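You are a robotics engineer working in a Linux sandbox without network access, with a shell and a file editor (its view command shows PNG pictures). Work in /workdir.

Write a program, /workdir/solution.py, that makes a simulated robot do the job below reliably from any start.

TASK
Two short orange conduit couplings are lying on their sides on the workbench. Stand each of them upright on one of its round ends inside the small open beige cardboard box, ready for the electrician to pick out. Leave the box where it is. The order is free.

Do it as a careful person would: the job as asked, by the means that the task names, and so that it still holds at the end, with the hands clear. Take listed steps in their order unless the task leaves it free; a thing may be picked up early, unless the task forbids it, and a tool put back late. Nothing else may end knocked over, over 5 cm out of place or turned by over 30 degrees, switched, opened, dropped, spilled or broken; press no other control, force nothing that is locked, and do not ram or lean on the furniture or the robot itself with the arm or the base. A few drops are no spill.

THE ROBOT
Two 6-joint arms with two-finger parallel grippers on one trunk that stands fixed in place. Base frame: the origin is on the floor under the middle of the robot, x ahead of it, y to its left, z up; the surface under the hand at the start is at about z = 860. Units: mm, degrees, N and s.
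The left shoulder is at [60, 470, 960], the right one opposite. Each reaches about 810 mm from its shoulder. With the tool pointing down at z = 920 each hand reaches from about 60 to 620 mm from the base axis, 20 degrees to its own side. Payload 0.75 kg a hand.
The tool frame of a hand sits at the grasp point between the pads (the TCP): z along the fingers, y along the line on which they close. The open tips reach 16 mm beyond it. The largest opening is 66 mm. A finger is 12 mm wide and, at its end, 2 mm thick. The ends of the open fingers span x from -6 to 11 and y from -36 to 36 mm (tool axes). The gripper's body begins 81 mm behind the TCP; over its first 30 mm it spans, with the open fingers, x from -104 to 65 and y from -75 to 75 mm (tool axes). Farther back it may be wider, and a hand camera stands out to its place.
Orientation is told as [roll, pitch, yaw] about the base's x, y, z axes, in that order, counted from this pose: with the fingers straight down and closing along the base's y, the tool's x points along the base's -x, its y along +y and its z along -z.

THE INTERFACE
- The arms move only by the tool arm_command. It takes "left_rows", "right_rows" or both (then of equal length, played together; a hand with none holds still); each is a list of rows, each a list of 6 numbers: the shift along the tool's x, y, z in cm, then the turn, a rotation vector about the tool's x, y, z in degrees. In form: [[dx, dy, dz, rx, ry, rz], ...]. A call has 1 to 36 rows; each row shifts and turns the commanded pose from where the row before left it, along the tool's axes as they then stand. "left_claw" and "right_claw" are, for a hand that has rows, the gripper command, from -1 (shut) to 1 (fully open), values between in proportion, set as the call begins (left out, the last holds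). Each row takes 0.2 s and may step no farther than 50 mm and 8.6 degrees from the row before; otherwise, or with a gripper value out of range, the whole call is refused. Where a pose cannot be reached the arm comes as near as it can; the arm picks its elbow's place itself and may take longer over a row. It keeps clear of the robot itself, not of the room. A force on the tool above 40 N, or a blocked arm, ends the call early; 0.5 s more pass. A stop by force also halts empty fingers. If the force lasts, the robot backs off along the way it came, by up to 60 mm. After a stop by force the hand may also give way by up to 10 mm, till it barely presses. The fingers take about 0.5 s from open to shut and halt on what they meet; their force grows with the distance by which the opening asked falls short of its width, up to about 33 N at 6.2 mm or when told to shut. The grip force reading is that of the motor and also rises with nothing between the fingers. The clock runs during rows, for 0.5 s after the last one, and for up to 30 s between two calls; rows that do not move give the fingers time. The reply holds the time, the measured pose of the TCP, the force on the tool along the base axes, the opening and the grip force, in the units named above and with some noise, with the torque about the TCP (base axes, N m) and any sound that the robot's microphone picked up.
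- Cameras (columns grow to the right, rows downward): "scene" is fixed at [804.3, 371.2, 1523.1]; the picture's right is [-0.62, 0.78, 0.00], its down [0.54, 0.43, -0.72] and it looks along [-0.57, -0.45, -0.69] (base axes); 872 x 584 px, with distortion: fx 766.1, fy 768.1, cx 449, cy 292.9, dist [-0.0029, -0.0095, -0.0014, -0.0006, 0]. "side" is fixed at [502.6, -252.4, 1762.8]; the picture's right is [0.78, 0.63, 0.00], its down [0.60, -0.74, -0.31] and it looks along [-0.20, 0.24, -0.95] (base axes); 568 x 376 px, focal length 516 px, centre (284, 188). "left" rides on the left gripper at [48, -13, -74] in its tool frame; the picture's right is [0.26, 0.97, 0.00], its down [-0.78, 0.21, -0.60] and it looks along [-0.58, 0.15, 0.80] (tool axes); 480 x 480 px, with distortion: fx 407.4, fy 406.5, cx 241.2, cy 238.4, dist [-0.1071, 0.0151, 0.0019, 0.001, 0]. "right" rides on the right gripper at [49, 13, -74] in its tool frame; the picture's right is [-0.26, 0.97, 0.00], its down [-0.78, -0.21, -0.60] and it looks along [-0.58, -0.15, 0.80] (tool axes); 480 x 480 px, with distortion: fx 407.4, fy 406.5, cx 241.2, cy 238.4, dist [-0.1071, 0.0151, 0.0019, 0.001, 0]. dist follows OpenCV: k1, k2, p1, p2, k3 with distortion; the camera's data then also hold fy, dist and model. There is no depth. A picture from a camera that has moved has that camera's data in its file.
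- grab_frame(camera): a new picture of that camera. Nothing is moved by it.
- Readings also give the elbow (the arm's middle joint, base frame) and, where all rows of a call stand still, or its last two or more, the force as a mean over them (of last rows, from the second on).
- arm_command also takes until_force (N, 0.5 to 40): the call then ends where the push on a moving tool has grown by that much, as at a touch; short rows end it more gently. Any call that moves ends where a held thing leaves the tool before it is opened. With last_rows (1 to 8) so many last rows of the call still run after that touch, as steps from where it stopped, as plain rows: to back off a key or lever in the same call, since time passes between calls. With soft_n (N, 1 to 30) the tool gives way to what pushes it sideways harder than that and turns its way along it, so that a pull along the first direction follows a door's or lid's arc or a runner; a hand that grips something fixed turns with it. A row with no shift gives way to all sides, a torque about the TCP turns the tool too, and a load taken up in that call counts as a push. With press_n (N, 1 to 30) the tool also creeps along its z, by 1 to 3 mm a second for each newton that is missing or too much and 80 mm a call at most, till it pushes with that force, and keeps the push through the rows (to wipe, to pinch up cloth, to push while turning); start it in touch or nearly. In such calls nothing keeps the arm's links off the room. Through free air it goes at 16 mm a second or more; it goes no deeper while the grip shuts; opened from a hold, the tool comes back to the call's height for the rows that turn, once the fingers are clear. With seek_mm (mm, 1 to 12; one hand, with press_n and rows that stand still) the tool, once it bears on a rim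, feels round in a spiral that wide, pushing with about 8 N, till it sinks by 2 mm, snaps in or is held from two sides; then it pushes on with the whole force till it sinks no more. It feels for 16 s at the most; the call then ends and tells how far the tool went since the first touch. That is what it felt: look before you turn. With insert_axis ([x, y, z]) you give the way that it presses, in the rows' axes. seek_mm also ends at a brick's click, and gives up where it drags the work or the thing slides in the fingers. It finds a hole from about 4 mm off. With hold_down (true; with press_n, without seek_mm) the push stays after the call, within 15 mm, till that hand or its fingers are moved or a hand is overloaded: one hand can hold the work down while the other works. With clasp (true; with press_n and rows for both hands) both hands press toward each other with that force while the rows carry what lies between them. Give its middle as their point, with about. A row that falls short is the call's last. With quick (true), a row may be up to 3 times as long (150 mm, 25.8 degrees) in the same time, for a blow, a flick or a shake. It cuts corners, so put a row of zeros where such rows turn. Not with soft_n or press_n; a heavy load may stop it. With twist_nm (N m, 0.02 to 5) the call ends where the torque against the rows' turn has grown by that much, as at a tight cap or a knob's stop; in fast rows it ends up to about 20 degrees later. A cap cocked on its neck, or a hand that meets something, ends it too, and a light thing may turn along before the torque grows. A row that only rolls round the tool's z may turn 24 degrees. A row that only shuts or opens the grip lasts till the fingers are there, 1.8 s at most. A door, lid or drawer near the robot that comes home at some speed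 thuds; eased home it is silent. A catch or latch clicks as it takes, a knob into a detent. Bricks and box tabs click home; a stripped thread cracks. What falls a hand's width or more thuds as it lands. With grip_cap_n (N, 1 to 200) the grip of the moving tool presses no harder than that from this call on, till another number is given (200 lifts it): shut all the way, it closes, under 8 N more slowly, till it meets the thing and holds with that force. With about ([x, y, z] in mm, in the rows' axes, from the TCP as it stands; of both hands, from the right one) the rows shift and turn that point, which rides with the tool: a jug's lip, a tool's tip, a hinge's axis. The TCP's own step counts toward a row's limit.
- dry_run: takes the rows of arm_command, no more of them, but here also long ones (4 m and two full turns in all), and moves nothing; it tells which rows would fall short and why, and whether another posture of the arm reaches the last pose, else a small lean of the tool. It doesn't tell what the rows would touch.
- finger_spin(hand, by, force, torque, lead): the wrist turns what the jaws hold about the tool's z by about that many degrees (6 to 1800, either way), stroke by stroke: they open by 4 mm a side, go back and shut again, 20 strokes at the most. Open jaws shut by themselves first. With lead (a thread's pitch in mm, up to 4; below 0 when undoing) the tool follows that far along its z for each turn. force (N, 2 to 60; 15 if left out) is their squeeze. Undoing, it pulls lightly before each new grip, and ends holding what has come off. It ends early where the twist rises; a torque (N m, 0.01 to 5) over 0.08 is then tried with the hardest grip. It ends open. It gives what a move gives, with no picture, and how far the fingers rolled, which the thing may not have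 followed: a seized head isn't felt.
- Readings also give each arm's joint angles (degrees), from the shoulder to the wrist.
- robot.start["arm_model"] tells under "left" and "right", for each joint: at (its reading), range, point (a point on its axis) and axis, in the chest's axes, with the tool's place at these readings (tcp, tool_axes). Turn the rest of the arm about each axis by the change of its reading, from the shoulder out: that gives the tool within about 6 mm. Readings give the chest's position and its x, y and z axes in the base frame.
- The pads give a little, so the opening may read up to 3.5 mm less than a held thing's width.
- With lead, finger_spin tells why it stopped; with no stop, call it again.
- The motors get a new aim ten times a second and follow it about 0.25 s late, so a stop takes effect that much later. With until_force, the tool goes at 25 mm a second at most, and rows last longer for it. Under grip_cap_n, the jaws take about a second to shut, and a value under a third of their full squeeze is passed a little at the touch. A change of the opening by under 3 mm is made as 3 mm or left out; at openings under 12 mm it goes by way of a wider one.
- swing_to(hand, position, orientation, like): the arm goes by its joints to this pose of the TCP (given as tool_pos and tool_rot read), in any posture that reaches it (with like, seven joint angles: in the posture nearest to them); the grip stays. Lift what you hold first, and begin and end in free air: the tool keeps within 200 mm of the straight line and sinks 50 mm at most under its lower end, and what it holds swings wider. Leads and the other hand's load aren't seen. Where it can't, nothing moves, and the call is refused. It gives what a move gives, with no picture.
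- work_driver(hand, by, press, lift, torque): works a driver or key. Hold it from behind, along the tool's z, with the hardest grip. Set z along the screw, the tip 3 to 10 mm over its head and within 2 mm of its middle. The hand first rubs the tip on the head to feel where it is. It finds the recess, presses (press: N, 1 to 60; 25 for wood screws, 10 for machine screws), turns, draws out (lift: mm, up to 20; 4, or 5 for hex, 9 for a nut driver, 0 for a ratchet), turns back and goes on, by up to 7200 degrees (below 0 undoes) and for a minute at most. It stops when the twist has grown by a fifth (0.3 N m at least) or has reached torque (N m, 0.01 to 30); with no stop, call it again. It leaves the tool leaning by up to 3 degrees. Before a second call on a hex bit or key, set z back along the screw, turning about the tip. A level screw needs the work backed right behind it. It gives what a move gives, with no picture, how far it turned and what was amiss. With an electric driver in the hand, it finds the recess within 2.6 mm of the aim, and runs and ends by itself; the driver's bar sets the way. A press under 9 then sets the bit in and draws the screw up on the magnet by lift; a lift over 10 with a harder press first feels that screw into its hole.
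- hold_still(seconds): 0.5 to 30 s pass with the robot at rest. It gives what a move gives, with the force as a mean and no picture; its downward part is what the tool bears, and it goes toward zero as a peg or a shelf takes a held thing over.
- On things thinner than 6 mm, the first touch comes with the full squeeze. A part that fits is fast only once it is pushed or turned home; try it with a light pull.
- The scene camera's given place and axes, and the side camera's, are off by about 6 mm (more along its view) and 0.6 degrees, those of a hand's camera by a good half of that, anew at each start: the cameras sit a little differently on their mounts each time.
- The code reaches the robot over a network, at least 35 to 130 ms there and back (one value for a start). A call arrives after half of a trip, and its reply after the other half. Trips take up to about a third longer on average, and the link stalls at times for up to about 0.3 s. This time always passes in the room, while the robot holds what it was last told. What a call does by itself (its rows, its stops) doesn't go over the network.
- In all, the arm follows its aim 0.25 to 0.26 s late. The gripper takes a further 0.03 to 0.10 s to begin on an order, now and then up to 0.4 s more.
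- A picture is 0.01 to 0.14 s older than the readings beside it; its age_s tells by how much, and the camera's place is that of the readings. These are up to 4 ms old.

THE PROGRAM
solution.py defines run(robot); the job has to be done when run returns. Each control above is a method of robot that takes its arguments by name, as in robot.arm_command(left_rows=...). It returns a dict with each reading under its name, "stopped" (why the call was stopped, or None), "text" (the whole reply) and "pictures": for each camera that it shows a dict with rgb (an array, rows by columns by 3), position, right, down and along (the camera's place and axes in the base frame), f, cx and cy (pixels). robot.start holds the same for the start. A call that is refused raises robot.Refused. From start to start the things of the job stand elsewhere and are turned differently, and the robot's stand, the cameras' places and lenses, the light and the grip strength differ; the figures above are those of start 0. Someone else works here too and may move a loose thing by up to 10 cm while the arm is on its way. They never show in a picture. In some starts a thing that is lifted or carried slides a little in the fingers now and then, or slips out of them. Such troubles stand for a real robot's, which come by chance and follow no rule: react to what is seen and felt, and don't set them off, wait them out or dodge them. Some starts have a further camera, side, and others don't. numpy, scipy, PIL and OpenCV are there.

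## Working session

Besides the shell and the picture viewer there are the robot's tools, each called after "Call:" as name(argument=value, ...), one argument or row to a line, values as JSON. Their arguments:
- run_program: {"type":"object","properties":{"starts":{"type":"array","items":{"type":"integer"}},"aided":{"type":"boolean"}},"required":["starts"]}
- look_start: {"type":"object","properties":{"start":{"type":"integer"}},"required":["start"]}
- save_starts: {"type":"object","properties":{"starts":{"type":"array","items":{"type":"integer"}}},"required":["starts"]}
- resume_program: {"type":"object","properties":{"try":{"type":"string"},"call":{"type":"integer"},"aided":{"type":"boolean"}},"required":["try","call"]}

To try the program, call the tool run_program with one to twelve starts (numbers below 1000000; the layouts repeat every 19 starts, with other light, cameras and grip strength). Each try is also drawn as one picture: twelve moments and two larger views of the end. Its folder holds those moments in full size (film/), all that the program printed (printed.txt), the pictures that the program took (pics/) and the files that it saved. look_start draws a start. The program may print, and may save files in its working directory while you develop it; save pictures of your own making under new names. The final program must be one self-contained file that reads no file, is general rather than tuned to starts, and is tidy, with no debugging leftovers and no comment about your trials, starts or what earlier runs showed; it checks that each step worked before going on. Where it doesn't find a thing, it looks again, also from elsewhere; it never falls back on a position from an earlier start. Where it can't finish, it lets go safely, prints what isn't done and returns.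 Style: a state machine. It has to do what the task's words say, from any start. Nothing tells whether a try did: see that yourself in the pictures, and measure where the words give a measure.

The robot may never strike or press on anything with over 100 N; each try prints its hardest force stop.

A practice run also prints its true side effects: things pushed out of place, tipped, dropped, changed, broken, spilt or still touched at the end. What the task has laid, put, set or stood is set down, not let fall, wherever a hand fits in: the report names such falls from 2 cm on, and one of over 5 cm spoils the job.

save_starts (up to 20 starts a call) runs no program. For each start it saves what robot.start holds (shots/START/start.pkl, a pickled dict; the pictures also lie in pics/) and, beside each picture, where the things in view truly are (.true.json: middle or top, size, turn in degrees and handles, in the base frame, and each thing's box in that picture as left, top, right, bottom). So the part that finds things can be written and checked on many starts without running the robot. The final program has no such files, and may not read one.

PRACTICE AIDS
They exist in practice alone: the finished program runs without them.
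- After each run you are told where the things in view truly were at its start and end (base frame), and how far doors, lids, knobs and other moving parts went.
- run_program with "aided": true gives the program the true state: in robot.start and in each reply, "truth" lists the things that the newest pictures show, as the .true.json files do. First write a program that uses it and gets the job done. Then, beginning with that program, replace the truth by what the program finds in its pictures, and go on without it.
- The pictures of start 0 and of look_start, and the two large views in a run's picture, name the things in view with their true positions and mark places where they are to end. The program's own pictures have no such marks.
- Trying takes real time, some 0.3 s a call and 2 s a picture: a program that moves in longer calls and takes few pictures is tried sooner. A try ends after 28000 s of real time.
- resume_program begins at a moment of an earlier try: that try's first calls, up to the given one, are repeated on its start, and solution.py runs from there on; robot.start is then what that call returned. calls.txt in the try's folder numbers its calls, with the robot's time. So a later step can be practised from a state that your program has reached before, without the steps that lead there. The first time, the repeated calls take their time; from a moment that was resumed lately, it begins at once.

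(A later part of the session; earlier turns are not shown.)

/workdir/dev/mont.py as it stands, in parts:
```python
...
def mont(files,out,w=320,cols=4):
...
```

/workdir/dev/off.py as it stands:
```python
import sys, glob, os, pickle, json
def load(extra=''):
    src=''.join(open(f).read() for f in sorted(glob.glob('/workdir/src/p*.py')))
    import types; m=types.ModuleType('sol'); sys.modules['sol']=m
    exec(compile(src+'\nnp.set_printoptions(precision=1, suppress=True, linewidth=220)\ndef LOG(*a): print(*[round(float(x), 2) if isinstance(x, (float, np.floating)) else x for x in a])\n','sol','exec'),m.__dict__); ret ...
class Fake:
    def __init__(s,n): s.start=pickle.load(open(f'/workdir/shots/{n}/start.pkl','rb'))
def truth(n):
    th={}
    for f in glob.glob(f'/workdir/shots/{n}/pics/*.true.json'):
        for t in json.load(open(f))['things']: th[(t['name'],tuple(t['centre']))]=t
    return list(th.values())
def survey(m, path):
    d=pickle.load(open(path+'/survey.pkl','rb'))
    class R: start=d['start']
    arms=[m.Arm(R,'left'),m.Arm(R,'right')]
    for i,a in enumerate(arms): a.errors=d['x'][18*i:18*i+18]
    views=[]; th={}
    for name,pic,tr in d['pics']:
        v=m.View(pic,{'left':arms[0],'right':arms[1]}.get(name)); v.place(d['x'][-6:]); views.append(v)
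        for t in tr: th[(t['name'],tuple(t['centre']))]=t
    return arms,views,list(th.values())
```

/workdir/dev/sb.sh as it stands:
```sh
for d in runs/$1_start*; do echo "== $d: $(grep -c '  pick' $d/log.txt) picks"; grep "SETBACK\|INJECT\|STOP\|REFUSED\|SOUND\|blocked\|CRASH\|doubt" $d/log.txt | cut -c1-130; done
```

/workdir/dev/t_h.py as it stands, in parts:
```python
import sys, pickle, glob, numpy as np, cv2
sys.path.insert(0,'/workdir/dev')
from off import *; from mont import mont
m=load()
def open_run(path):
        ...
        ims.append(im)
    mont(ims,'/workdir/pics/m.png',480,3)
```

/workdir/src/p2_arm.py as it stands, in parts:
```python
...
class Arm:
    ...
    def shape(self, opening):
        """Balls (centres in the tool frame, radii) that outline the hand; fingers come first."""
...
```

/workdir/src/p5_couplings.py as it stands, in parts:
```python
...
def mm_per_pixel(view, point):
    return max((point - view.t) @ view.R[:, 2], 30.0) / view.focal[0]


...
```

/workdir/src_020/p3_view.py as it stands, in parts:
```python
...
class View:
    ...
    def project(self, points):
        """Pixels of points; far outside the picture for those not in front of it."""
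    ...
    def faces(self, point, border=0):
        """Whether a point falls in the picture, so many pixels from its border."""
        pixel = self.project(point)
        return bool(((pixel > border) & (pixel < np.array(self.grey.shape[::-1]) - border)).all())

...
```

Call:
run_program(
  starts=[6000,6001,6002,6003,6004,6005,6006,6007,6008,6009,6010,6011],
)

```text
start 6000: the program ran to its end; ended at 257 s after 137 calls; force stops 0; side effects: none; picture: runs/023_start6000/film.png
truly, at the start (base frame, mm): conduit coupling middle [423.0, -62.0, 873.0], turned -76.0 degrees; small open box middle [380.0, 158.0, 885.0], turned 108.0 degrees; conduit coupling middle [584.0, 182.0, 873.0], turned 133.0 degrees; cordless drill direction switch middle [570.0, -25.0, 896.0], turned to 0.0 degrees (shut 0.0, open 40.0); cordless drill middle [577.0, -124.0, 891.0], turned 0.0 degrees; cordless drill trigger middle [608.0, -120.0, 891.0], slid to -0.0 (shut 0.0, open 7.0); battery charger middle [450.0, -340.0, 889.0], turned -180.0 degrees; battery pack middle [574.0, -235.0, 891.0], turned 0.0 degrees; cordless drill chuck middle [665.0, -70.0, 891.0], turned to 0.0 degrees (shut 0.0, open 360.0)
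truly, at the end (base frame, mm): conduit coupling middle [388.0, 137.0, 886.0], turned 123.0 degrees; small open box middle [380.0, 158.0, 885.0], turned 108.0 degrees; conduit coupling middle [382.0, 173.0, 886.0], turned 62.0 degrees; battery charger plug middle [375.0, -538.0, 1020.0], turned -180.0 degrees; battery charger cord middle [398.0, -492.0, 894.0]; battery charger middle [450.0, -340.0, 889.0], turned -180.0 degrees; battery pack middle [574.0, -235.0, 891.0], turned 0.0 degrees
truly, parts that move: cordless drill direction switch turns from 0 (shut) to 40 (open) degrees: 0 at the start, 0 to 0 on the way, 0 at the end; cordless drill trigger slides from 0 (shut) to 7 (open) mm: -0 at the start, -0 to -0 on the way, -0 at the end; cordless drill chuck turns from 0 (shut) to 360 (open) degrees: 0 at the start, 0 to 0 on the way, 0 at the end; impact driver direction switch turns from 0 (shut) to 40 (open) degrees: 0 at the start, 0 to 0 on the way, 0 at the end; impact driver trigger slides from 0 (shut) to 7 (open) mm: -0 at the start, -0 to -0 on the way, -0 at the end
Both couplings stand upright in the box.

start 6001: the program ran to its end; ended at 281 s after 164 calls; force stops 0; side effects: none; picture: runs/023_start6001/film.png
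truly, at the start (base frame, mm): conduit coupling middle [329.0, -82.0, 873.0], turned -25.0 degrees; small open box middle [433.0, 87.0, 885.0], turned 130.0 degrees; conduit coupling middle [566.0, -19.0, 873.0], turned 164.0 degrees; cordless drill direction switch middle [520.0, -125.0, 896.0], turned to 0.0 degrees (shut 0.0, open 40.0); cordless drill middle [527.0, -224.0, 891.0], turned 0.0 degrees; cordless drill trigger middle [558.0, -220.0, 891.0], slid to -0.0 (shut 0.0, open 7.0); battery pack middle [524.0, -335.0, 891.0], turned 0.0 degrees; battery charger middle [400.0, -440.0, 889.0], turned -180.0 degrees; cordless drill chuck middle [615.0, -170.0, 891.0], turned to 0.0 degrees (shut 0.0, open 360.0)
truly, at the end (base frame, mm): conduit coupling middle [421.0, 102.0, 886.0], turned -68.0 degrees; small open box middle [433.0, 87.0, 885.0], turned 130.0 degrees; conduit coupling middle [443.0, 73.0, 886.0], turned 1.0 degrees; battery charger plug middle [325.0, -638.0, 1020.0], turned -180.0 degrees; battery charger middle [400.0, -440.0, 889.0], turned -180.0 degrees; battery charger cord middle [348.0, -592.0, 894.0]; battery pack middle [524.0, -335.0, 891.0], turned 0.0 degrees; cordless drill middle [527.0, -224.0, 891.0], turned 0.0 degrees; cordless drill trigger middle [558.0, -220.0, 891.0], slid to -0.0 (shut 0.0, open 7.0); cordless drill direction switch middle [520.0, -125.0, 896.0], turned to 0.0 degrees (shut 0.0, open 40.0); brad nailer middle [650.0, -469.0, 891.0], turned 0.0 degrees
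truly, parts that move: cordless drill direction switch turns from 0 (shut) to 40 (open) degrees: 0 at the start, 0 to 0 on the way, 0 at the end; cordless drill trigger slides from 0 (shut) to 7 (open) mm: -0 at the start, -0 to -0 on the way, -0 at the end; cordless drill chuck turns from 0 (shut) to 360 (open) degrees: 0 at the start, 0 to 0 on the way, 0 at the end; impact driver direction switch turns from 0 (shut) to 40 (open) degrees: 0 at the start, 0 to 0 on the way, 0 at the end; brad nailer trigger slides from 0 (shut) to 7 (open) mm: -0 at the start, -0 to -0 on the way, -0 at the end; nailer safety nose slides from 0 (shut) to 6 (open) mm: -0 at the start, -0 to -0 on the way, -0 at the end; impact driver trigger slides from 0 (shut) to 7 (open) mm: -0 at the start, -0 to -0 on the way, -0 at the end; impact driver chuck turns from 0 (shut) to 360 (open) degrees: 0 at the start, 0 to 0 on the way, 0 at the end
Both couplings stand upright in the box.

start 6002: the program ran to its end; ended at 252 s after 142 calls; force stops 0; side effects: none; picture: runs/023_start6002/film.png
truly, at the start (base frame, mm): conduit coupling middle [338.0, -79.0, 873.0], turned -96.0 degrees; small open box middle [446.0, 110.0, 885.0], turned 69.0 degrees; conduit coupling middle [710.0, 203.0, 873.0], turned 142.0 degrees; cordless drill direction switch middle [570.0, -25.0, 896.0], turned to 0.0 degrees (shut 0.0, open 40.0); cordless drill middle [577.0, -124.0, 891.0], turned 0.0 degrees; cordless drill trigger middle [608.0, -120.0, 891.0], slid to -0.0 (shut 0.0, open 7.0); battery charger middle [450.0, -340.0, 889.0], turned -180.0 degrees; battery pack middle [574.0, -235.0, 891.0], turned 0.0 degrees; cordless drill chuck middle [665.0, -70.0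, 891.0], turned to 0.0 degrees (shut 0.0, open 360.0); pack one charge check button middle [629.0, -236.0, 879.0], slid to -0.0 (shut 0.0, open 4.0)
truly, at the end (base frame, mm): conduit coupling middle [456.0, 122.0, 886.0], turned -56.0 degrees; small open box middle [447.0, 110.0, 885.0], turned 69.0 degrees; conduit coupling middle [441.0, 89.0, 886.0], turned -154.0 degrees; battery charger plug middle [375.0, -538.0, 1020.0], turned -180.0 degrees; battery charger cord middle [398.0, -492.0, 894.0]; battery charger middle [450.0, -340.0, 889.0], turned -180.0 degrees; battery pack middle [574.0, -235.0, 891.0], turned 0.0 degrees
truly, parts that move: cordless drill direction switch turns from 0 (shut) to 40 (open) degrees: 0 at the start, 0 to 0 on the way, 0 at the end; cordless drill trigger slides from 0 (shut) to 7 (open) mm: -0 at the start, -0 to -0 on the way, -0 at the end; cordless drill chuck turns from 0 (shut) to 360 (open) degrees: 0 at the start, 0 to 0 on the way, 0 at the end; pack one charge check button slides from 0 (shut) to 4 (open) mm: -0 at the start, -0 to -0 on the way, -0 at the end; impact driver direction switch turns from 0 (shut) to 40 (open) degrees: 0 at the start, 0 to 0 on the way, 0 at the end; brad nailer trigger slides from 0 (shut) to 7 (open) mm: -0 at the start, -0 to -0 on the way, -0 at the end; nailer safety nose slides from 0 (shut) to 6 (open) mm: -0 at the start, -0 to -0 on the way, -0 at the end; impact driver chuck turns from 0 (shut) to 360 (open) degrees: 0 at the start, 0 to 0 on the way, 0 at the end
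Both couplings stand upright in the box.

start 6003: the program ran to its end; ended at 228 s after 130 calls; force stops 0; side effects: none; picture: runs/023_start6003/film.png
truly, at the start (base frame, mm): conduit coupling middle [388.0, -39.0, 873.0], turned 138.0 degrees; small open box middle [500.0, 34.0, 885.0], turned 177.0 degrees; conduit coupling middle [640.0, 89.0, 873.0], turned -38.0 degrees; cordless drill direction switch middle [620.0, -125.0, 896.0], turned to 0.0 degrees (shut 0.0, open 40.0); cordless drill middle [627.0, -224.0, 891.0], turned 0.0 degrees
truly, at the end (base frame, mm): conduit coupling middle [507.0, 18.0, 886.0], turned 157.0 degrees; small open box middle [500.0, 34.0, 885.0], turned 177.0 degrees; conduit coupling middle [478.0, 34.0, 886.0], turned -138.0 degrees; battery charger plug middle [425.0, -638.0, 1020.0], turned -180.0 degrees; battery charger middle [500.0, -440.0, 889.0], turned -180.0 degrees; battery charger cord middle [448.0, -592.0, 894.0]; battery pack middle [624.0, -335.0, 891.0], turned 0.0 degrees
truly, parts that move: cordless drill direction switch turns from 0 (shut) to 40 (open) degrees: 0 at the start, 0 to 0 on the way, 0 at the end; cordless drill chuck turns from 0 (shut) to 360 (open) degrees: 0 at the start, 0 to 0 on the way, 0 at the end; cordless drill trigger slides from 0 (shut) to 7 (open) mm: -0 at the start, -0 to -0 on the way, -0 at the end; brad nailer trigger slides from 0 (shut) to 7 (open) mm: -0 at the start, -0 to -0 on the way, -0 at the end; nailer safety nose slides from 0 (shut) to 6 (open) mm: -0 at the start, -0 to -0 on the way, -0 at the end; impact driver direction switch turns from 0 (shut) to 40 (open) degrees: 0 at the start, 0 to 0 on the way, 0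 at the end; impact driver chuck turns from 0 (shut) to 360 (open) degrees: 0 at the start, 0 to 0 on the way, 0 at the end
Both couplings stand upright in the box.

start 6004: the program ran to its end; ended at 252 s after 132 calls; force stops 0; side effects: none; picture: runs/023_start6004/film.png
truly, at the start (base frame, mm): conduit coupling middle [423.0, -236.0, 873.0], turned -9.0 degrees; small open box middle [502.0, -5.0, 885.0], turned -106.0 degrees; conduit coupling middle [469.0, 181.0, 873.0], turned 95.0 degrees; cordless drill direction switch middle [520.0, -75.0, 896.0], turned to 0.0 degrees (shut 0.0, open 40.0); cordless drill middle [527.0, -174.0, 891.0], turned 0.0 degrees; cordless drill trigger middle [558.0, -170.0, 891.0], slid to -0.0 (shut 0.0, open 7.0); battery pack middle [524.0, -285.0, 891.0], turned 0.0 degrees; battery charger middle [400.0, -390.0, 889.0], turned -180.0 degrees; cordless drill chuck middle [615.0, -120.0, 891.0], turned to 0.0 degrees (shut 0.0, open 360.0); pack one charge check button middle [579.0, -286.0, 879.0], slid to -0.0 (shut 0.0, open 4.0)
truly, at the end (base frame, mm): conduit coupling middle [490.0, 7.0, 887.0], turned 7.0 degrees; small open box middle [497.0, -3.0, 885.0], turned -106.0 degrees; conduit coupling middle [509.0, -23.0, 890.0], turned 164.0 degrees; battery charger plug middle [325.0, -588.0, 1020.0], turned -180.0 degrees; battery charger cord middle [348.0, -542.0, 894.0]; battery charger middle [400.0, -390.0, 889.0], turned -180.0 degrees; battery pack middle [524.0, -285.0, 891.0], turned 0.0 degrees; pack one charge check button middle [579.0, -286.0, 879.0], slid to -0.0 (shut 0.0, open 4.0); cordless drill middle [527.0, -174.0, 891.0], turned 0.0 degrees; battery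 pack middle [624.0, -515.0, 891.0], turned 0.0 degrees; brad nailer middle [650.0, -419.0, 891.0], turned 0.0 degrees; cordless drill trigger middle [558.0, -170.0, 891.0], slid to -0.0 (shut 0.0, open 7.0)
truly, parts that move: cordless drill direction switch turns from 0 (shut) to 40 (open) degrees: 0 at the start, 0 to 0 on the way, 0 at the end; cordless drill trigger slides from 0 (shut) to 7 (open) mm: -0 at the start, -0 to -0 on the way, -0 at the end; cordless drill chuck turns from 0 (shut) to 360 (open) degrees: 0 at the start, 0 to 0 on the way, 0 at the end; pack one charge check button slides from 0 (shut) to 4 (open) mm: -0 at the start, -0 to -0 on the way, -0 at the end; brad nailer trigger slides from 0 (shut) to 7 (open) mm: -0 at the start, -0 to -0 on the way, -0 at the end; impact driver direction switch turns from 0 (shut) to 40 (open) degrees: 0 at the start, 0 to 0 on the way, 0 at the end; nailer safety nose slides from 0 (shut) to 6 (open) mm: -0 at the start, -0 to -0 on the way, -0 at the end; impact driver trigger slides from 0 (shut) to 7 (open) mm: -0 at the start, -0 to -0 on the way, -0 at the end
Both couplings stand upright in the box.

start 6005: the program ran to its end; ended at 241 s after 124 calls; force stops 0; side effects: none; picture: runs/023_start6005/film.png
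truly, at the start (base frame, mm): conduit coupling middle [470.0, -98.0, 873.0], turned 105.0 degrees; small open box middle [436.0, 14.0, 885.0], turned 60.0 degrees; conduit coupling middle [628.0, 116.0, 873.0], turned 150.0 degrees; battery charger plug middle [425.0, -538.0, 1020.0], turned -180.0 degrees; battery charger cord middle [448.0, -492.0, 894.0]; cordless drill direction switch middle [620.0, -25.0, 896.0], turned to 0.0 degrees (shut 0.0, open 40.0)
truly, at the end (base frame, mm): conduit coupling middle [460.0, 18.0, 886.0], turned -57.0 degrees; small open box middle [441.0, 12.0, 885.0], turned 57.0 degrees; conduit coupling middle [424.0, 12.0, 886.0], turned -83.0 degrees; battery charger plug middle [425.0, -538.0, 1020.0], turned -180.0 degrees; battery charger cord middle [448.0, -492.0, 894.0]; battery charger middle [500.0, -340.0, 889.0], turned -180.0 degrees
truly, parts that move: cordless drill direction switch turns from 0 (shut) to 40 (open) degrees: 0 at the start, 0 to 0 on the way, 0 at the end; cordless drill chuck turns from 0 (shut) to 360 (open) degrees: 0 at the start, 0 to 0 on the way, 0 at the end; cordless drill trigger slides from 0 (shut) to 7 (open) mm: -0 at the start, -0 to -0 on the way, -0 at the end; pack one charge check button slides from 0 (shut) to 4 (open) mm: -0 at the start, -0 to -0 on the way, -0 at the end; impact driver direction switch turns from 0 (shut) to 40 (open) degrees: 0 at the start, 0 to 0 on the way, 0 at the end; brad nailer trigger slides from 0 (shut) to 7 (open) mm: -0 at the start, -0 to -0 on the way, -0 at the end; pack three charge check button slides from 0 (shut) to 4 (open) mm: -0 at the start, -0 to -0 on the way, -0 at the end; impact driver trigger slides from 0 (shut) to 7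 (open) mm: -0 at the start, -0 to -0 on the way, -0 at the end
Both couplings stand upright in the box.

start 6006: the program ran to its end; ended at 362 s after 169 calls; force stops 0; side effects: none; picture: runs/023_start6006/film.png
truly, at the start (base frame, mm): conduit coupling middle [602.0, -209.0, 873.0], turned 45.0 degrees; small open box middle [532.0, 61.0, 885.0], turned 164.0 degrees; conduit coupling middle [655.0, 166.0, 873.0], turned 51.0 degrees
truly, at the end (base frame, mm): conduit coupling middle [519.0, 63.0, 886.0], turned -32.0 degrees; small open box middle [532.0, 60.0, 885.0], turned 164.0 degrees; conduit coupling middle [552.0, 54.0, 886.0], turned 73.0 degrees
truly, parts that move: cordless drill direction switch turns from 0 (shut) to 40 (open) degrees: 0 at the start, 0 to 0 on the way, 0 at the end; cordless drill chuck turns from 0 (shut) to 360 (open) degrees: 0 at the start, 0 to 0 on the way, 0 at the end; impact driver direction switch turns from 0 (shut) to 40 (open) degrees: 0 at the start, 0 to 0 on the way, 0 at the end; cordless drill trigger slides from 0 (shut) to 7 (open) mm: -0 at the start, -0 to -0 on the way, -0 at the end; impact driver chuck turns from 0 (shut) to 360 (open) degrees: 0 at the start, 0 to 0 on the way, 0 at the end; nailer safety nose slides from 0 (shut) to 6 (open) mm: -0 at the start, -0 to -0 on the way, -0 at the end; brad nailer trigger slides from 0 (shut) to 7 (open) mm: -0 at the start, -0 to -0 on the way, -0 at the end; glue stick slides from 0 (shut) to 50 (open) mm: 0 at the start, 0 to 0 on the way, 0 at the end
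Both couplings stand upright in the box.

start 6007: the program ran to its end; ended at 240 s after 124 calls; force stops 0; side effects: none; picture: runs/023_start6007/film.png
truly, at the start (base frame, mm): conduit coupling middle [329.0, -170.0, 873.0], turned 9.0 degrees; small open box middle [515.0, 28.0, 885.0], turned 99.0 degrees; conduit coupling middle [501.0, 170.0, 873.0], turned -79.0 degrees; cordless drill direction switch middle [570.0, -75.0, 896.0], turned to 0.0 degrees (shut 0.0, open 40.0); cordless drill middle [577.0, -174.0, 891.0], turned 0.0 degrees; battery charger middle [450.0, -390.0, 889.0], turned -180.0 degrees; cordless drill trigger middle [608.0, -170.0, 891.0], slid to -0.0 (shut 0.0, open 7.0); battery pack middle [574.0, -285.0, 891.0], turned 0.0 degrees; glue block middle [659.0, 50.0, 875.0], turned 0.0 degrees
truly, at the end (base frame, mm): conduit coupling middle [516.0, 38.0, 886.0], turned -48.0 degrees; small open box middle [516.0, 26.0, 885.0], turned 100.0 degrees; conduit coupling middle [527.0, 4.0, 886.0], turned 91.0 degrees; battery charger plug middle [375.0, -588.0, 1020.0], turned -180.0 degrees; battery charger cord middle [398.0, -542.0, 894.0]; battery charger middle [450.0, -390.0, 889.0], turned -180.0 degrees; battery pack middle [574.0, -285.0, 891.0], turned 0.0 degrees
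truly, parts that move: cordless drill direction switch turns from 0 (shut) to 40 (open) degrees: 0 at the start, 0 to 0 on the way, 0 at the end; cordless drill trigger slides from 0 (shut) to 7 (open) mm: -0 at the start, -0 to -0 on the way, -0 at the end; cordless drill chuck turns from 0 (shut) to 360 (open) degrees: 0 at the start, 0 to 0 on the way, 0 at the end; impact driver direction switch turns from 0 (shut) to 40 (open) degrees: 0 at the start, 0 to 0 on the way, 0 at the end; pack one charge check button slides from 0 (shut) to 4 (open) mm: -0 at the start, -0 to -0 on the way, -0 at the end; brad nailer trigger slides from 0 (shut) to 7 (open) mm: -0 at the start, -0 to -0 on the way, -0 at the end; nailer safety nose slides from 0 (shut) to 6 (open) mm: -0 at the start, -0 to -0 on the way, -0 at the end; impact driver chuck turns from 0 (shut) to 360 (open) degrees: 0 at the start, 0 to 0 on the way, 0 at the end
Both couplings stand upright in the box.

start 6008: the program ran to its end; ended at 276 s after 160 calls; force stops 0; side effects: none; picture: runs/023_start6008/film.png
truly, at the start (base frame, mm): conduit coupling middle [468.0, 7.0, 873.0], turned -130.0 degrees; small open box middle [353.0, 48.0, 885.0], turned -62.0 degrees; conduit coupling middle [578.0, 43.0, 873.0], turned -65.0 degrees; cordless drill direction switch middle [520.0, -75.0, 896.0], turned to 0.0 degrees (shut 0.0, open 40.0); cordless drill middle [527.0, -174.0, 891.0], turned 0.0 degrees; cordless drill trigger middle [558.0, -170.0, 891.0], slid to -0.0 (shut 0.0, open 7.0); battery charger middle [400.0, -390.0, 889.0], turned -180.0 degrees; battery pack middle [524.0, -285.0, 891.0], turned 0.0 degrees; cordless drill chuck middle [615.0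, -120.0, 891.0], turned to 0.0 degrees (shut 0.0, open 360.0); glue block middle [670.0, 147.0, 875.0], turned 0.0 degrees
truly, at the end (base frame, mm): conduit coupling middle [364.0, 28.0, 886.0], turned -176.0 degrees; small open box middle [353.0, 48.0, 885.0], turned -62.0 degrees; conduit coupling middle [346.0, 60.0, 886.0], turned 5.0 degrees; battery charger middle [400.0, -390.0, 889.0], turned -180.0 degrees; battery charger cord middle [348.0, -542.0, 894.0]; battery pack middle [524.0, -285.0, 891.0], turned 0.0 degrees; cordless drill middle [527.0, -174.0, 891.0], turned 0.0 degrees; cordless drill trigger middle [558.0, -170.0, 891.0], slid to -0.0 (shut 0.0, open 7.0); brad nailer middle [650.0, -419.0, 891.0], turned 0.0 degrees; battery pack middle [624.0, -515.0, 891.0], turned 0.0 degrees
truly, parts that move: cordless drill direction switch turns from 0 (shut) to 40 (open) degrees: 0 at the start, 0 to 0 on the way, 0 at the end; cordless drill trigger slides from 0 (shut) to 7 (open) mm: -0 at the start, -0 to -0 on the way, -0 at the end; cordless drill chuck turns from 0 (shut) to 360 (open) degrees: 0 at the start, 0 to 0 on the way, 0 at the end; impact driver direction switch turns from 0 (shut) to 40 (open) degrees: 0 at the start, 0 to 0 on the way, 0 at the end; brad nailer trigger slides from 0 (shut) to 7 (open) mm: -0 at the start, -0 to -0 on the way, -0 at the end
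Both couplings stand upright in the box.

start 6009: the program ran to its end; ended at 267 s after 152 calls; force stops 0; side effects: none; picture: runs/023_start6009/film.png
truly, at the start (base frame, mm): conduit coupling middle [377.0, -86.0, 873.0], turned -89.0 degrees; small open box middle [380.0, 36.0, 885.0], turned -160.0 degrees; conduit coupling middle [500.0, 153.0, 873.0], turned -105.0 degrees; cordless drill direction switch middle [520.0, -75.0, 896.0], turned to 0.0 degrees (shut 0.0, open 40.0); cordless drill middle [527.0, -174.0, 891.0], turned 0.0 degrees; cordless drill trigger middle [558.0, -170.0, 891.0], slid to -0.0 (shut 0.0, open 7.0); battery pack middle [524.0, -285.0, 891.0], turned 0.0 degrees; battery charger middle [400.0, -390.0, 889.0], turned -180.0 degrees; cordless drill chuck middle [615.0, -120.0, 891.0], turned to 0.0 degrees (shut 0.0, open 360.0)
truly, at the end (base frame, mm): conduit coupling middle [373.0, 16.0, 886.0], turned -146.0 degrees; small open box middle [380.0, 36.0, 885.0], turned -160.0 degrees; conduit coupling middle [382.0, 51.0, 886.0], turned -1.0 degrees; battery charger plug middle [325.0, -588.0, 1020.0], turned -180.0 degrees; battery charger middle [400.0, -390.0, 889.0], turned -180.0 degrees; battery charger cord middle [348.0, -542.0, 894.0]; battery pack middle [524.0, -285.0, 891.0], turned 0.0 degrees; cordless drill middle [527.0, -174.0, 891.0], turned 0.0 degrees; cordless drill trigger middle [558.0, -170.0, 891.0], slid to -0.0 (shut 0.0, open 7.0); brad nailer middle [650.0, -419.0, 891.0], turned 0.0 degrees; battery pack middle [624.0, -515.0, 891.0], turned 0.0 degrees
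truly, parts that move: cordless drill direction switch turns from 0 (shut) to 40 (open) degrees: 0 at the start, 0 to 0 on the way, 0 at the end; cordless drill trigger slides from 0 (shut) to 7 (open) mm: -0 at the start, -0 to -0 on the way, -0 at the end; cordless drill chuck turns from 0 (shut) to 360 (open) degrees: 0 at the start, 0 to 0 on the way, 0 at the end; impact driver direction switch turns from 0 (shut) to 40 (open) degrees: 0 at the start, 0 to 0 on the way, 0 at the end; brad nailer trigger slides from 0 (shut) to 7 (open) mm: -0 at the start, -0 to -0 on the way, -0 at the end; nailer safety nose slides from 0 (shut) to 6 (open) mm: -0 at the start, -0 to -0 on the way, -0 at the end
Both couplings stand upright in the box.

start 6010: the program ran to its end; ended at 362 s after 212 calls; force stops 0; side effects: none; picture: runs/023_start6010/film.png
truly, at the start (base frame, mm): conduit coupling middle [318.0, -122.0, 873.0], turned 146.0 degrees; small open box middle [327.0, 40.0, 885.0], turned 155.0 degrees; conduit coupling middle [675.0, 92.0, 873.0], turned 70.0 degrees; cordless drill direction switch middle [520.0, -125.0, 896.0], turned to 0.0 degrees (shut 0.0, open 40.0); cordless drill middle [527.0, -224.0, 891.0], turned 0.0 degrees; cordless drill trigger middle [558.0, -220.0, 891.0], slid to -0.0 (shut 0.0, open 7.0); battery pack middle [524.0, -335.0, 891.0], turned 0.0 degrees; cordless drill chuck middle [615.0, -170.0, 891.0], turned to 0.0 degrees (shut 0.0, open 360.0); battery charger middle [400.0, -440.0, 889.0], turned -180.0 degrees
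truly, at the end (base frame, mm): conduit coupling middle [335.0, 20.0, 886.0], turned 124.0 degrees; small open box middle [328.0, 39.0, 885.0], turned 155.0 degrees; conduit coupling middle [327.0, 53.0, 886.0], turned 145.0 degrees; battery charger middle [400.0, -440.0, 889.0], turned -180.0 degrees; battery charger cord middle [348.0, -592.0, 894.0]; battery pack middle [524.0, -335.0, 891.0], turned 0.0 degrees; cordless drill middle [527.0, -224.0, 891.0], turned 0.0 degrees; pack one charge check button middle [579.0, -336.0, 879.0], slid to -0.0 (shut 0.0, open 4.0); cordless drill trigger middle [558.0, -220.0, 891.0], slid to -0.0 (shut 0.0, open 7.0); cordless drill direction switch middle [520.0, -125.0, 896.0], turned to 0.0 degrees (shut 0.0, open 40.0)
truly, parts that move: cordless drill direction switch turns from 0 (shut) to 40 (open) degrees: 0 at the start, 0 to 0 on the way, 0 at the end; cordless drill trigger slides from 0 (shut) to 7 (open) mm: -0 at the start, -0 to -0 on the way, -0 at the end; cordless drill chuck turns from 0 (shut) to 360 (open) degrees: 0 at the start, 0 to 0 on the way, 0 at the end; pack one charge check button slides from 0 (shut) to 4 (open) mm: -0 at the start, -0 to -0 on the way, -0 at the end; impact driver direction switch turns from 0 (shut) to 40 (open) degrees: 0 at the start, 0 to 0 on the way, 0 at the end; brad nailer trigger slides from 0 (shut) to 7 (open) mm: -0 at the start, -0 to -0 on the way, -0 at the end; nailer safety nose slides from 0 (shut) to 6 (open) mm: -0 at the start, -0 to -0 on the way, -0 at the end; impact driver trigger slides from 0 (shut) to 7 (open) mm: -0 at the start, -0 to -0 on the way, -0 at the end
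Both couplings stand upright in the box.

start 6011: the program ran to its end; ended at 250 s after 140 calls; force stops 0; side effects: none; picture: runs/023_start6011/film.png
truly, at the start (base frame, mm): conduit coupling middle [374.0, -56.0, 873.0], turned -84.0 degrees; small open box middle [500.0, 194.0, 885.0], turned -173.0 degrees; conduit coupling middle [608.0, 226.0, 873.0], turned 124.0 degrees; cordless drill direction switch middle [570.0, -25.0, 896.0], turned to 0.0 degrees (shut 0.0, open 40.0); cordless drill middle [577.0, -124.0, 891.0], turned 0.0 degrees; cordless drill trigger middle [608.0, -120.0, 891.0], slid to -0.0 (shut 0.0, open 7.0); battery pack middle [574.0, -235.0, 891.0], turned 0.0 degrees; battery charger middle [450.0, -340.0, 889.0], turned -180.0 degrees; cordless drill chuck middle [665.0, -70.0, 891.0], turned to 0.0 degrees (shut 0.0, open 360.0)
truly, at the end (base frame, mm): conduit coupling middle [485.0, 191.0, 886.0], turned -25.0 degrees; small open box middle [500.0, 194.0, 885.0], turned -173.0 degrees; conduit coupling middle [518.0, 181.0, 886.0], turned -49.0 degrees; battery charger plug middle [375.0, -538.0, 1020.0], turned -180.0 degrees; battery charger cord middle [398.0, -492.0, 894.0]; battery charger middle [450.0, -340.0, 889.0], turned -180.0 degrees; battery pack middle [574.0, -235.0, 891.0], turned 0.0 degrees
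truly, parts that move: cordless drill direction switch turns from 0 (shut) to 40 (open) degrees: 0 at the start, 0 to 0 on the way, 0 at the end; cordless drill trigger slides from 0 (shut) to 7 (open) mm: -0 at the start, -0 to -0 on the way, -0 at the end; cordless drill chuck turns from 0 (shut) to 360 (open) degrees: 0 at the start, 0 to 0 on the way, 0 at the end; impact driver direction switch turns from 0 (shut) to 40 (open) degrees: 0 at the start, 0 to 0 on the way, 0 at the end
Both couplings stand upright in the box.
```

View /workdir/runs/023_start6004/film.png

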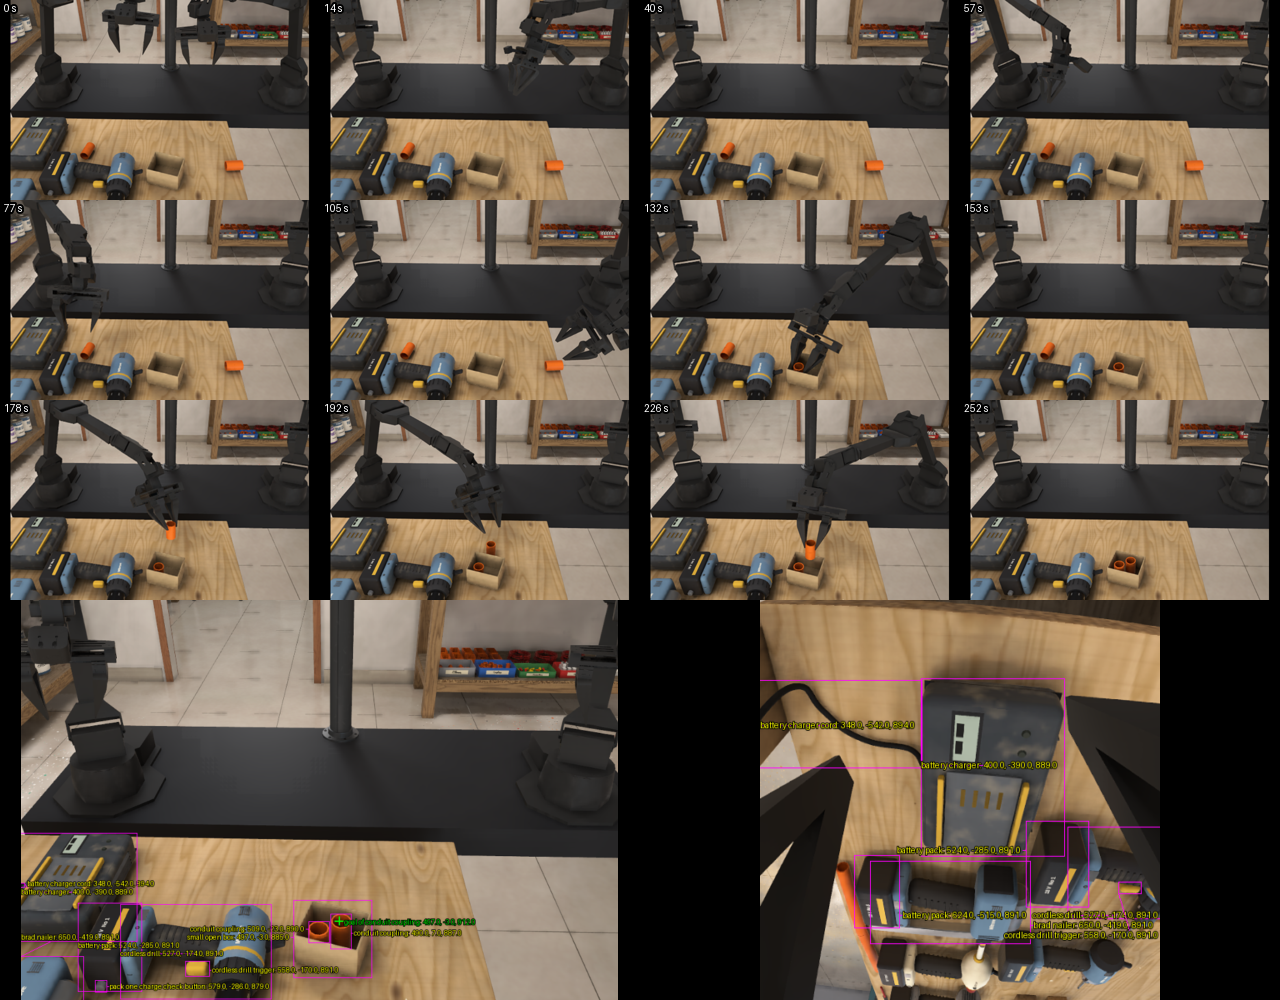

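```bash
cd /workdir; bash dev/sb.sh 023; cut -c1-170 runs/023_start6004/log.txt | tail -75
```

```text
== runs/023_start6000: 3 picks
== runs/023_start6001: 4 picks
== runs/023_start6002: 4 picks
[200#108] SETBACK things were moved
[217#118]   doubt False
== runs/023_start6003: 3 picks
== runs/023_start6004: 3 picks
== runs/023_start6005: 3 picks
== runs/023_start6006: 4 picks
== runs/023_start6007: 3 picks
== runs/023_start6008: 4 picks
== runs/023_start6009: 4 picks
[170#88] STOP left None ["left hand out of reach, approached as far as the arm can: row 1 (row 1: the arm can't take that pose fro
== runs/023_start6010: 5 picks
[178#93] SETBACK a coupling could not be gripped
== runs/023_start6011: 3 picks
[163#79]    settle [-1.4 -0.4 -1.9] [0.  0.5 0.1]
[164#80]    settle [-0.3  0.7  0.9] [0.  0.6 0.2]
[165#81]    low [-1.  -0.5 -0.2]
[168#82]   gripped 25.5 C(-6.9 0.6 20.2|0.65 0.00 -0.76)
[170#83] STATE carry 
[170#84]     grasp [-1.3  0.  -1.4  0.4 -0.9  0.3] 0.69
[170#84]   held 25.5 C(-6.9 0.0 20.2|0.65 0.00 -0.76) C(-7.6 0.0 18.8|0.67 0.00 -0.75) C(419.6 -239.5 938.4|-0.99 0.17 -0.01) 
[170#84]   place right -42 stand[420.   4.] tilt 42 op 46 cl [28 43 20 57] c 2.7 q [  57.   29.   89.  -32.   26. -130.]
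[179#86] STATE aim 
[179#87]     grasp [ 0.1  0.4 -0.8  0.   1.6  0.1] 0.68
[179#87]   held 25.5 C(-7.6 0.0 18.8|0.67 0.00 -0.75) C(-7.3 0.0 18.4|0.65 0.00 -0.76) C(418.5 3.9 947.3|-0.02 -0.02 1.00) 
[179#88]     box (B(501.5 -8.6 74.4) 0.7)
[179#88]     gone? [[0.7699999809265137, 0.0], [0.41999998688697815, 0.0]]
[179#88] STATE set_down 
[179#88]    settle [-1.9 -0.5  1.1] [ 1.  -1.1  0.1]
[181#89]    settle [-1.  -0.5 -1.8] [-0.2  0.2  0.1]
[182#90]    settle [-0.6 -0.4 -0.8] [-0.2  0.3  0. ]
[183#91]    settle [-0.1  1.2 -0.5] [-0.   0.3  0.1]
[184#92]    settle [-0.3  0.4  0.1] [0.  0.2 0.2]
[186#93]    settle [ 0.6 -0.9 -0.7] [-0.1 -0.1 -0.2]
[187#94]    low [ 0.7 -0.   1.8]
[188#95]    low [0.7 0.1 1.7]
[189#96]    low [0.6 0.3 1.7]
[189#96]   down 
[192#98] STATE locate 
[196#102]     box (B(501.2 -8.1 73.6) 0.69)
[196#102]     mouth C(510.2 -26.6 886.5|0.00 0.00 1.00) 0.0 [88 96]
[196#102]     gone? [[0.41999998688697815, 0.009999999776482582], [0.8700000047683716, 0.0]]
[196#102]     mouth C(487.2 -37.1 886.5|0.00 0.00 1.00) -2.0 [19 19]
[196#102]     seen [88 98] [0 0]
[196#102]     mouth C(421.1 4.6 882.5|0.00 0.00 1.00) 0.0 [86 93]
[196#102]     gone? [[0.8600000143051147, 0.0], [0.9800000190734863, 0.0]]
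[196#102]   observe 2 B(501.2 -8.1 73.6) C(510.2 -26.6 886.5|0.00 0.00 1.00) C(421.1 4.6 882.5|0.00 0.00 1.00) 2
[196#102] STATE choose 
[196#102]   pick 0.0 left 31 stand[421.   5.] tilt 31 op 46 cl [28 73 25 64] c 2.4 q [52. 30. 81. -2. 38.  8.]
[196#102] STATE reach 
[211#106]     box (B(499.0 -7.2 72.2) 0.64)
[211#106]     gone? [[0.7900000214576721, 0.0], [0.41999998688697815, 0.009999999776482582]]
[211#106]     gone? [[0.33000001311302185, 0.0], [0.8600000143051147, 0.0]]
[213#107] STATE take 
[213#107]    settle [ 0.6 -2.1 -1.7] [-0.2 -0.1  0.2]
[214#108]    settle [ 0.5 -0.2  0.7] [-0.2 -0.1  0.2]
[215#109]    settle [ 0.4  0.1 -3. ] [0.3 0.1 0.1]
[217#110]    settle [ 1.  -1.1  0.5] [ 0.  -0.  -0.2]
[218#111]    settle [0.4 0.7 0.8] [-0.2 -0.4 -0.3]
[219#112]    low [ 0.5  1.1 -2.9]
[221#113]   gripped 25.9 C(8.5 -1.2 19.2|-0.51 0.00 -0.86)
[224#114] STATE carry 
[224#115]     grasp [-0.1 -0.1  1.2  0.1  2.8 -0.4] 0.73
[224#115]   held 25.9 C(8.5 -0.0 19.2|-0.51 0.00 -0.86) C(8.1 -0.0 19.8|-0.55 0.00 -0.83) C(421.9 6.3 949.9|0.03 -0.04 1.00) 
[224#115]   place left 34 box[ 7. 14.] tilt 34 op 32 cl [29 56 -3  8] c 2.5 q [ 52.  42.  61. -22.  52.  46.]
[226#116] STATE aim 
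[226#117]     grasp [ 0.4  0.1  0.6 -0.1  2.4  0. ] 0.64
[226#117]   held 25.9 C(8.1 -0.0 19.8|-0.55 0.00 -0.83) C(8.4 0.0 20.4|-0.59 -0.00 -0.81) C(488.3 3.0 944.1|0.05 -0.02 1.00) 
[226#118]     box (B(499.8 -7.6 72.6) 0.78)
[226#118]     gone? [[0.550000011920929, 0.0], [0.41999998688697815, 0.009999999776482582]]
[226#118] STATE set_down 
[226#118]    settle [-0.5 -0.1 -5.7] [ 1.   2.8 -0.1]
[228#119]    settle [-1.1 -2.3  1. ] [-0.2 -0.   0.1]
[229#120]    settle [ 0.7 -0.6  0.5] [-0.4 -0.1  0.1]
[230#121]    settle [-0.2 -0.5 -0.6] [-0.  -0.1 -0.1]
[231#122]    settle [-0.6  0.1  0. ] [-0.1 -0.  -0.2]
[232#123]    low [1.6 0.1 3.8]
[234#124]    low [0.8 0.6 2.9]
[234#125]    low [0.8 0.8 1.3]
[234#125]   down 
[239#127] STATE locate 
[244#131]     box (B(496.4 -6.4 73.9) 0.8)
[244#131]     mouth C(489.2 4.1 886.5|0.00 0.00 1.00) 0.0 [88 98]
[244#131]     gone? [[0.8700000047683716, 0.009999999776482582], [0.9800000190734863, 0.0]]
[244#131]     mouth C(505.2 -25.1 886.5|0.00 0.00 1.00) 2.0 [86 97]
[244#131]     gone? [[0.41999998688697815, 0.009999999776482582], [0.7200000286102295, 0.0]]
[244#131]   observe 2 B(496.4 -6.4 73.9) C(489.2 4.1 886.5|0.00 0.00 1.00) C(505.2 -25.1 886.5|0.00 0.00 1.00) 2
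[244#131] STATE finish 
[252#132] END real 401.46
```

```bash
cd /workdir && cat > dev/t_zoom.py <<'E'
import sys; sys.path.insert(0,'/workdir/dev')
from t_h import *
arms,view,meta,w=open_run(sys.argv[1]); c=np.array([*w['box'][0],890.])
ns=[int(a) for a in sys.argv[2:]] or [x['n'] for x in meta][-9:]
ims=[]
for n in ns:
    v=view(n)
    if not v.faces(c,-20): continue
    u=v.project(c); r=62/m.mm_per_pixel(v,c); s=240/r
    M=np.array([[s,0,240-s*u[0]],[0,s,240-s*u[1]]])
    im=cv2.warpAffine(v.rgb[...,::-1].copy(),M,(480,480),flags=cv2.INTER_CUBIC)
    im=(255*(im/255.)**.7).astype(np.uint8); cv2.putText(im,str(n),(5,20),0,.6,(0,255,0),2); ims.append(im)
mont(ims,'/workdir/pics/m.png',480,3)
E
python3 dev/t_zoom.py runs/023_start6004; ls runs/023_start6004/film; grep "  place\|STATE locate\|observe\|low" runs/023_start6004/log.txt | cut -c1-150 | head -20
```

```text
00_0s.png
01_14s.png
02_40s.png
03_57s.png
04_77s.png
05_105s.png
06_132s.png
07_153s.png
08_178s.png
09_192s.png
10_226s.png
11_252s.png
[64#30] STATE locate 
[81#37]   observe 4 B(501.1 -8.1 73.8) C(420.0 -238.3 873.0|-0.99 0.16 0.00) C(468.6 178.5 873.0|-0.08 1.00 0.00) 2
[113#52]    low [ 0.3 -0.6 -0.8]
[118#55]   place left 47 box[-14. -14.] tilt 47 op 32 cl [29 24  0 99] c 2.9 q [ 50.  41.  69. -21.  26.  30.]
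[130#63]    low [ 0.  -0.7 -0.1]
[134#65] STATE locate 
[144#71]   observe 3 B(501.3 -7.8 73.4) C(510.6 -26.3 886.5|0.00 0.00 1.00) C(420.6 -238.2 873.0|-0.99 0.17 0.00) 2
[165#81]    low [-1.  -0.5 -0.2]
[170#84]   place right -42 stand[420.   4.] tilt 42 op 46 cl [28 43 20 57] c 2.7 q [  57.   29.   89.  -32.   26. -130.]
[187#94]    low [ 0.7 -0.   1.8]
[188#95]    low [0.7 0.1 1.7]
[189#96]    low [0.6 0.3 1.7]
[192#98] STATE locate 
[196#102]   observe 2 B(501.2 -8.1 73.6) C(510.2 -26.6 886.5|0.00 0.00 1.00) C(421.1 4.6 882.5|0.00 0.00 1.00) 2
[219#112]    low [ 0.5  1.1 -2.9]
[224#115]   place left 34 box[ 7. 14.] tilt 34 op 32 cl [29 56 -3  8] c 2.5 q [ 52.  42.  61. -22.  52.  46.]
[232#123]    low [1.6 0.1 3.8]
[234#124]    low [0.8 0.6 2.9]
[234#125]    low [0.8 0.8 1.3]
[239#127] STATE locate 
```

View /workdir/pics/m.png

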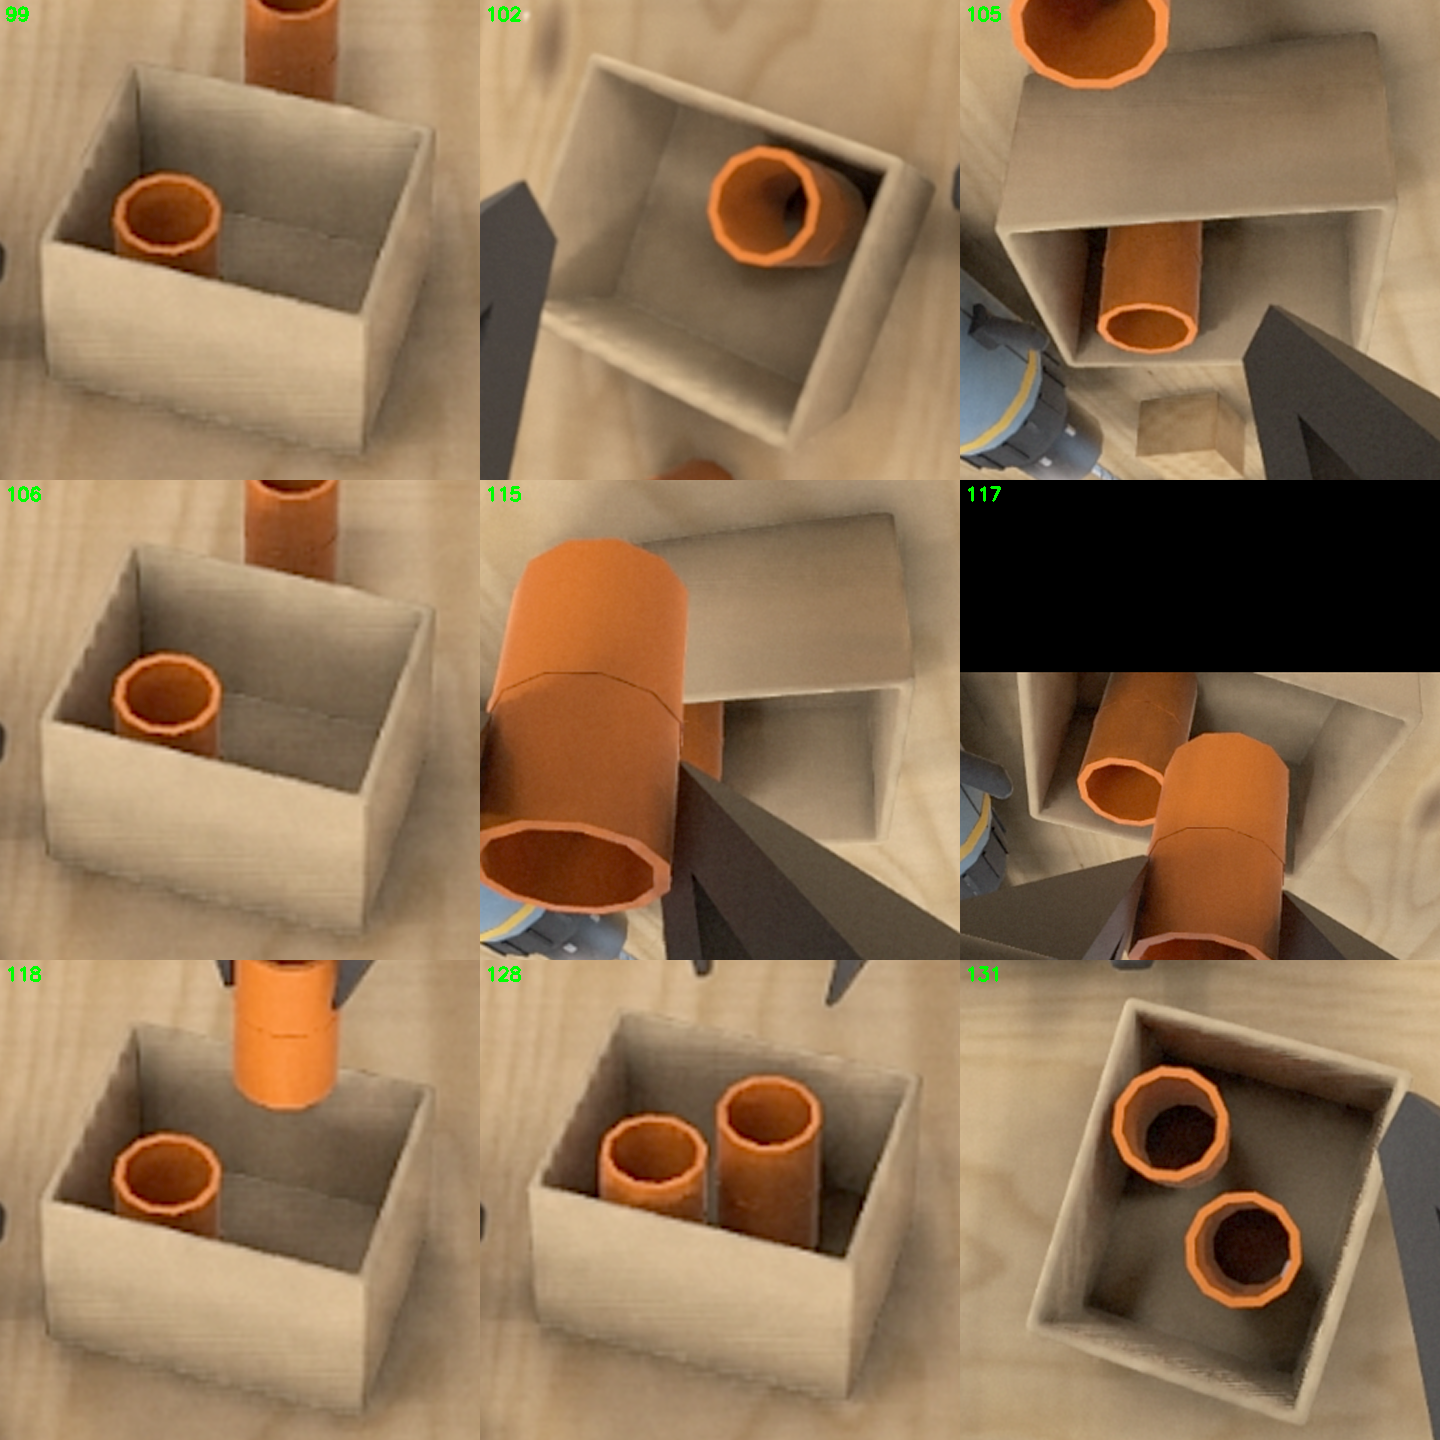

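```bash
cd /workdir && python3 - <<'E'
import cv2,numpy as np
d='runs/023_start6004/film/'
ims=[cv2.imread(d+f) for f in ('07_153s.png','09_192s.png','11_252s.png')]
print(ims[0].shape)
h,w=ims[0].shape[:2]
out=[cv2.resize(im[int(.72*h):int(.97*h),int(.43*w):int(.62*w)],None,fx=4,fy=4,interpolation=cv2.INTER_CUBIC) for im in ims]
cv2.imwrite('pics/m2.png',(255*(np.hstack(out)/255.)**.7).astype(np.uint8))
E
tail -5 runs/023_start6004/calls.txt | cut -c1-200; ls runs/023_start6004/pics | tail -5
```

```text
(400, 640, 3)
128 239.1 s grab_frame
129 243.0 s arm_command
130 244.4 s arm_command
131 244.5 s grab_frame
132 251.6 s arm_command
141_scene.png
152_scene.json
152_scene.png
155_left.json
155_left.png
```

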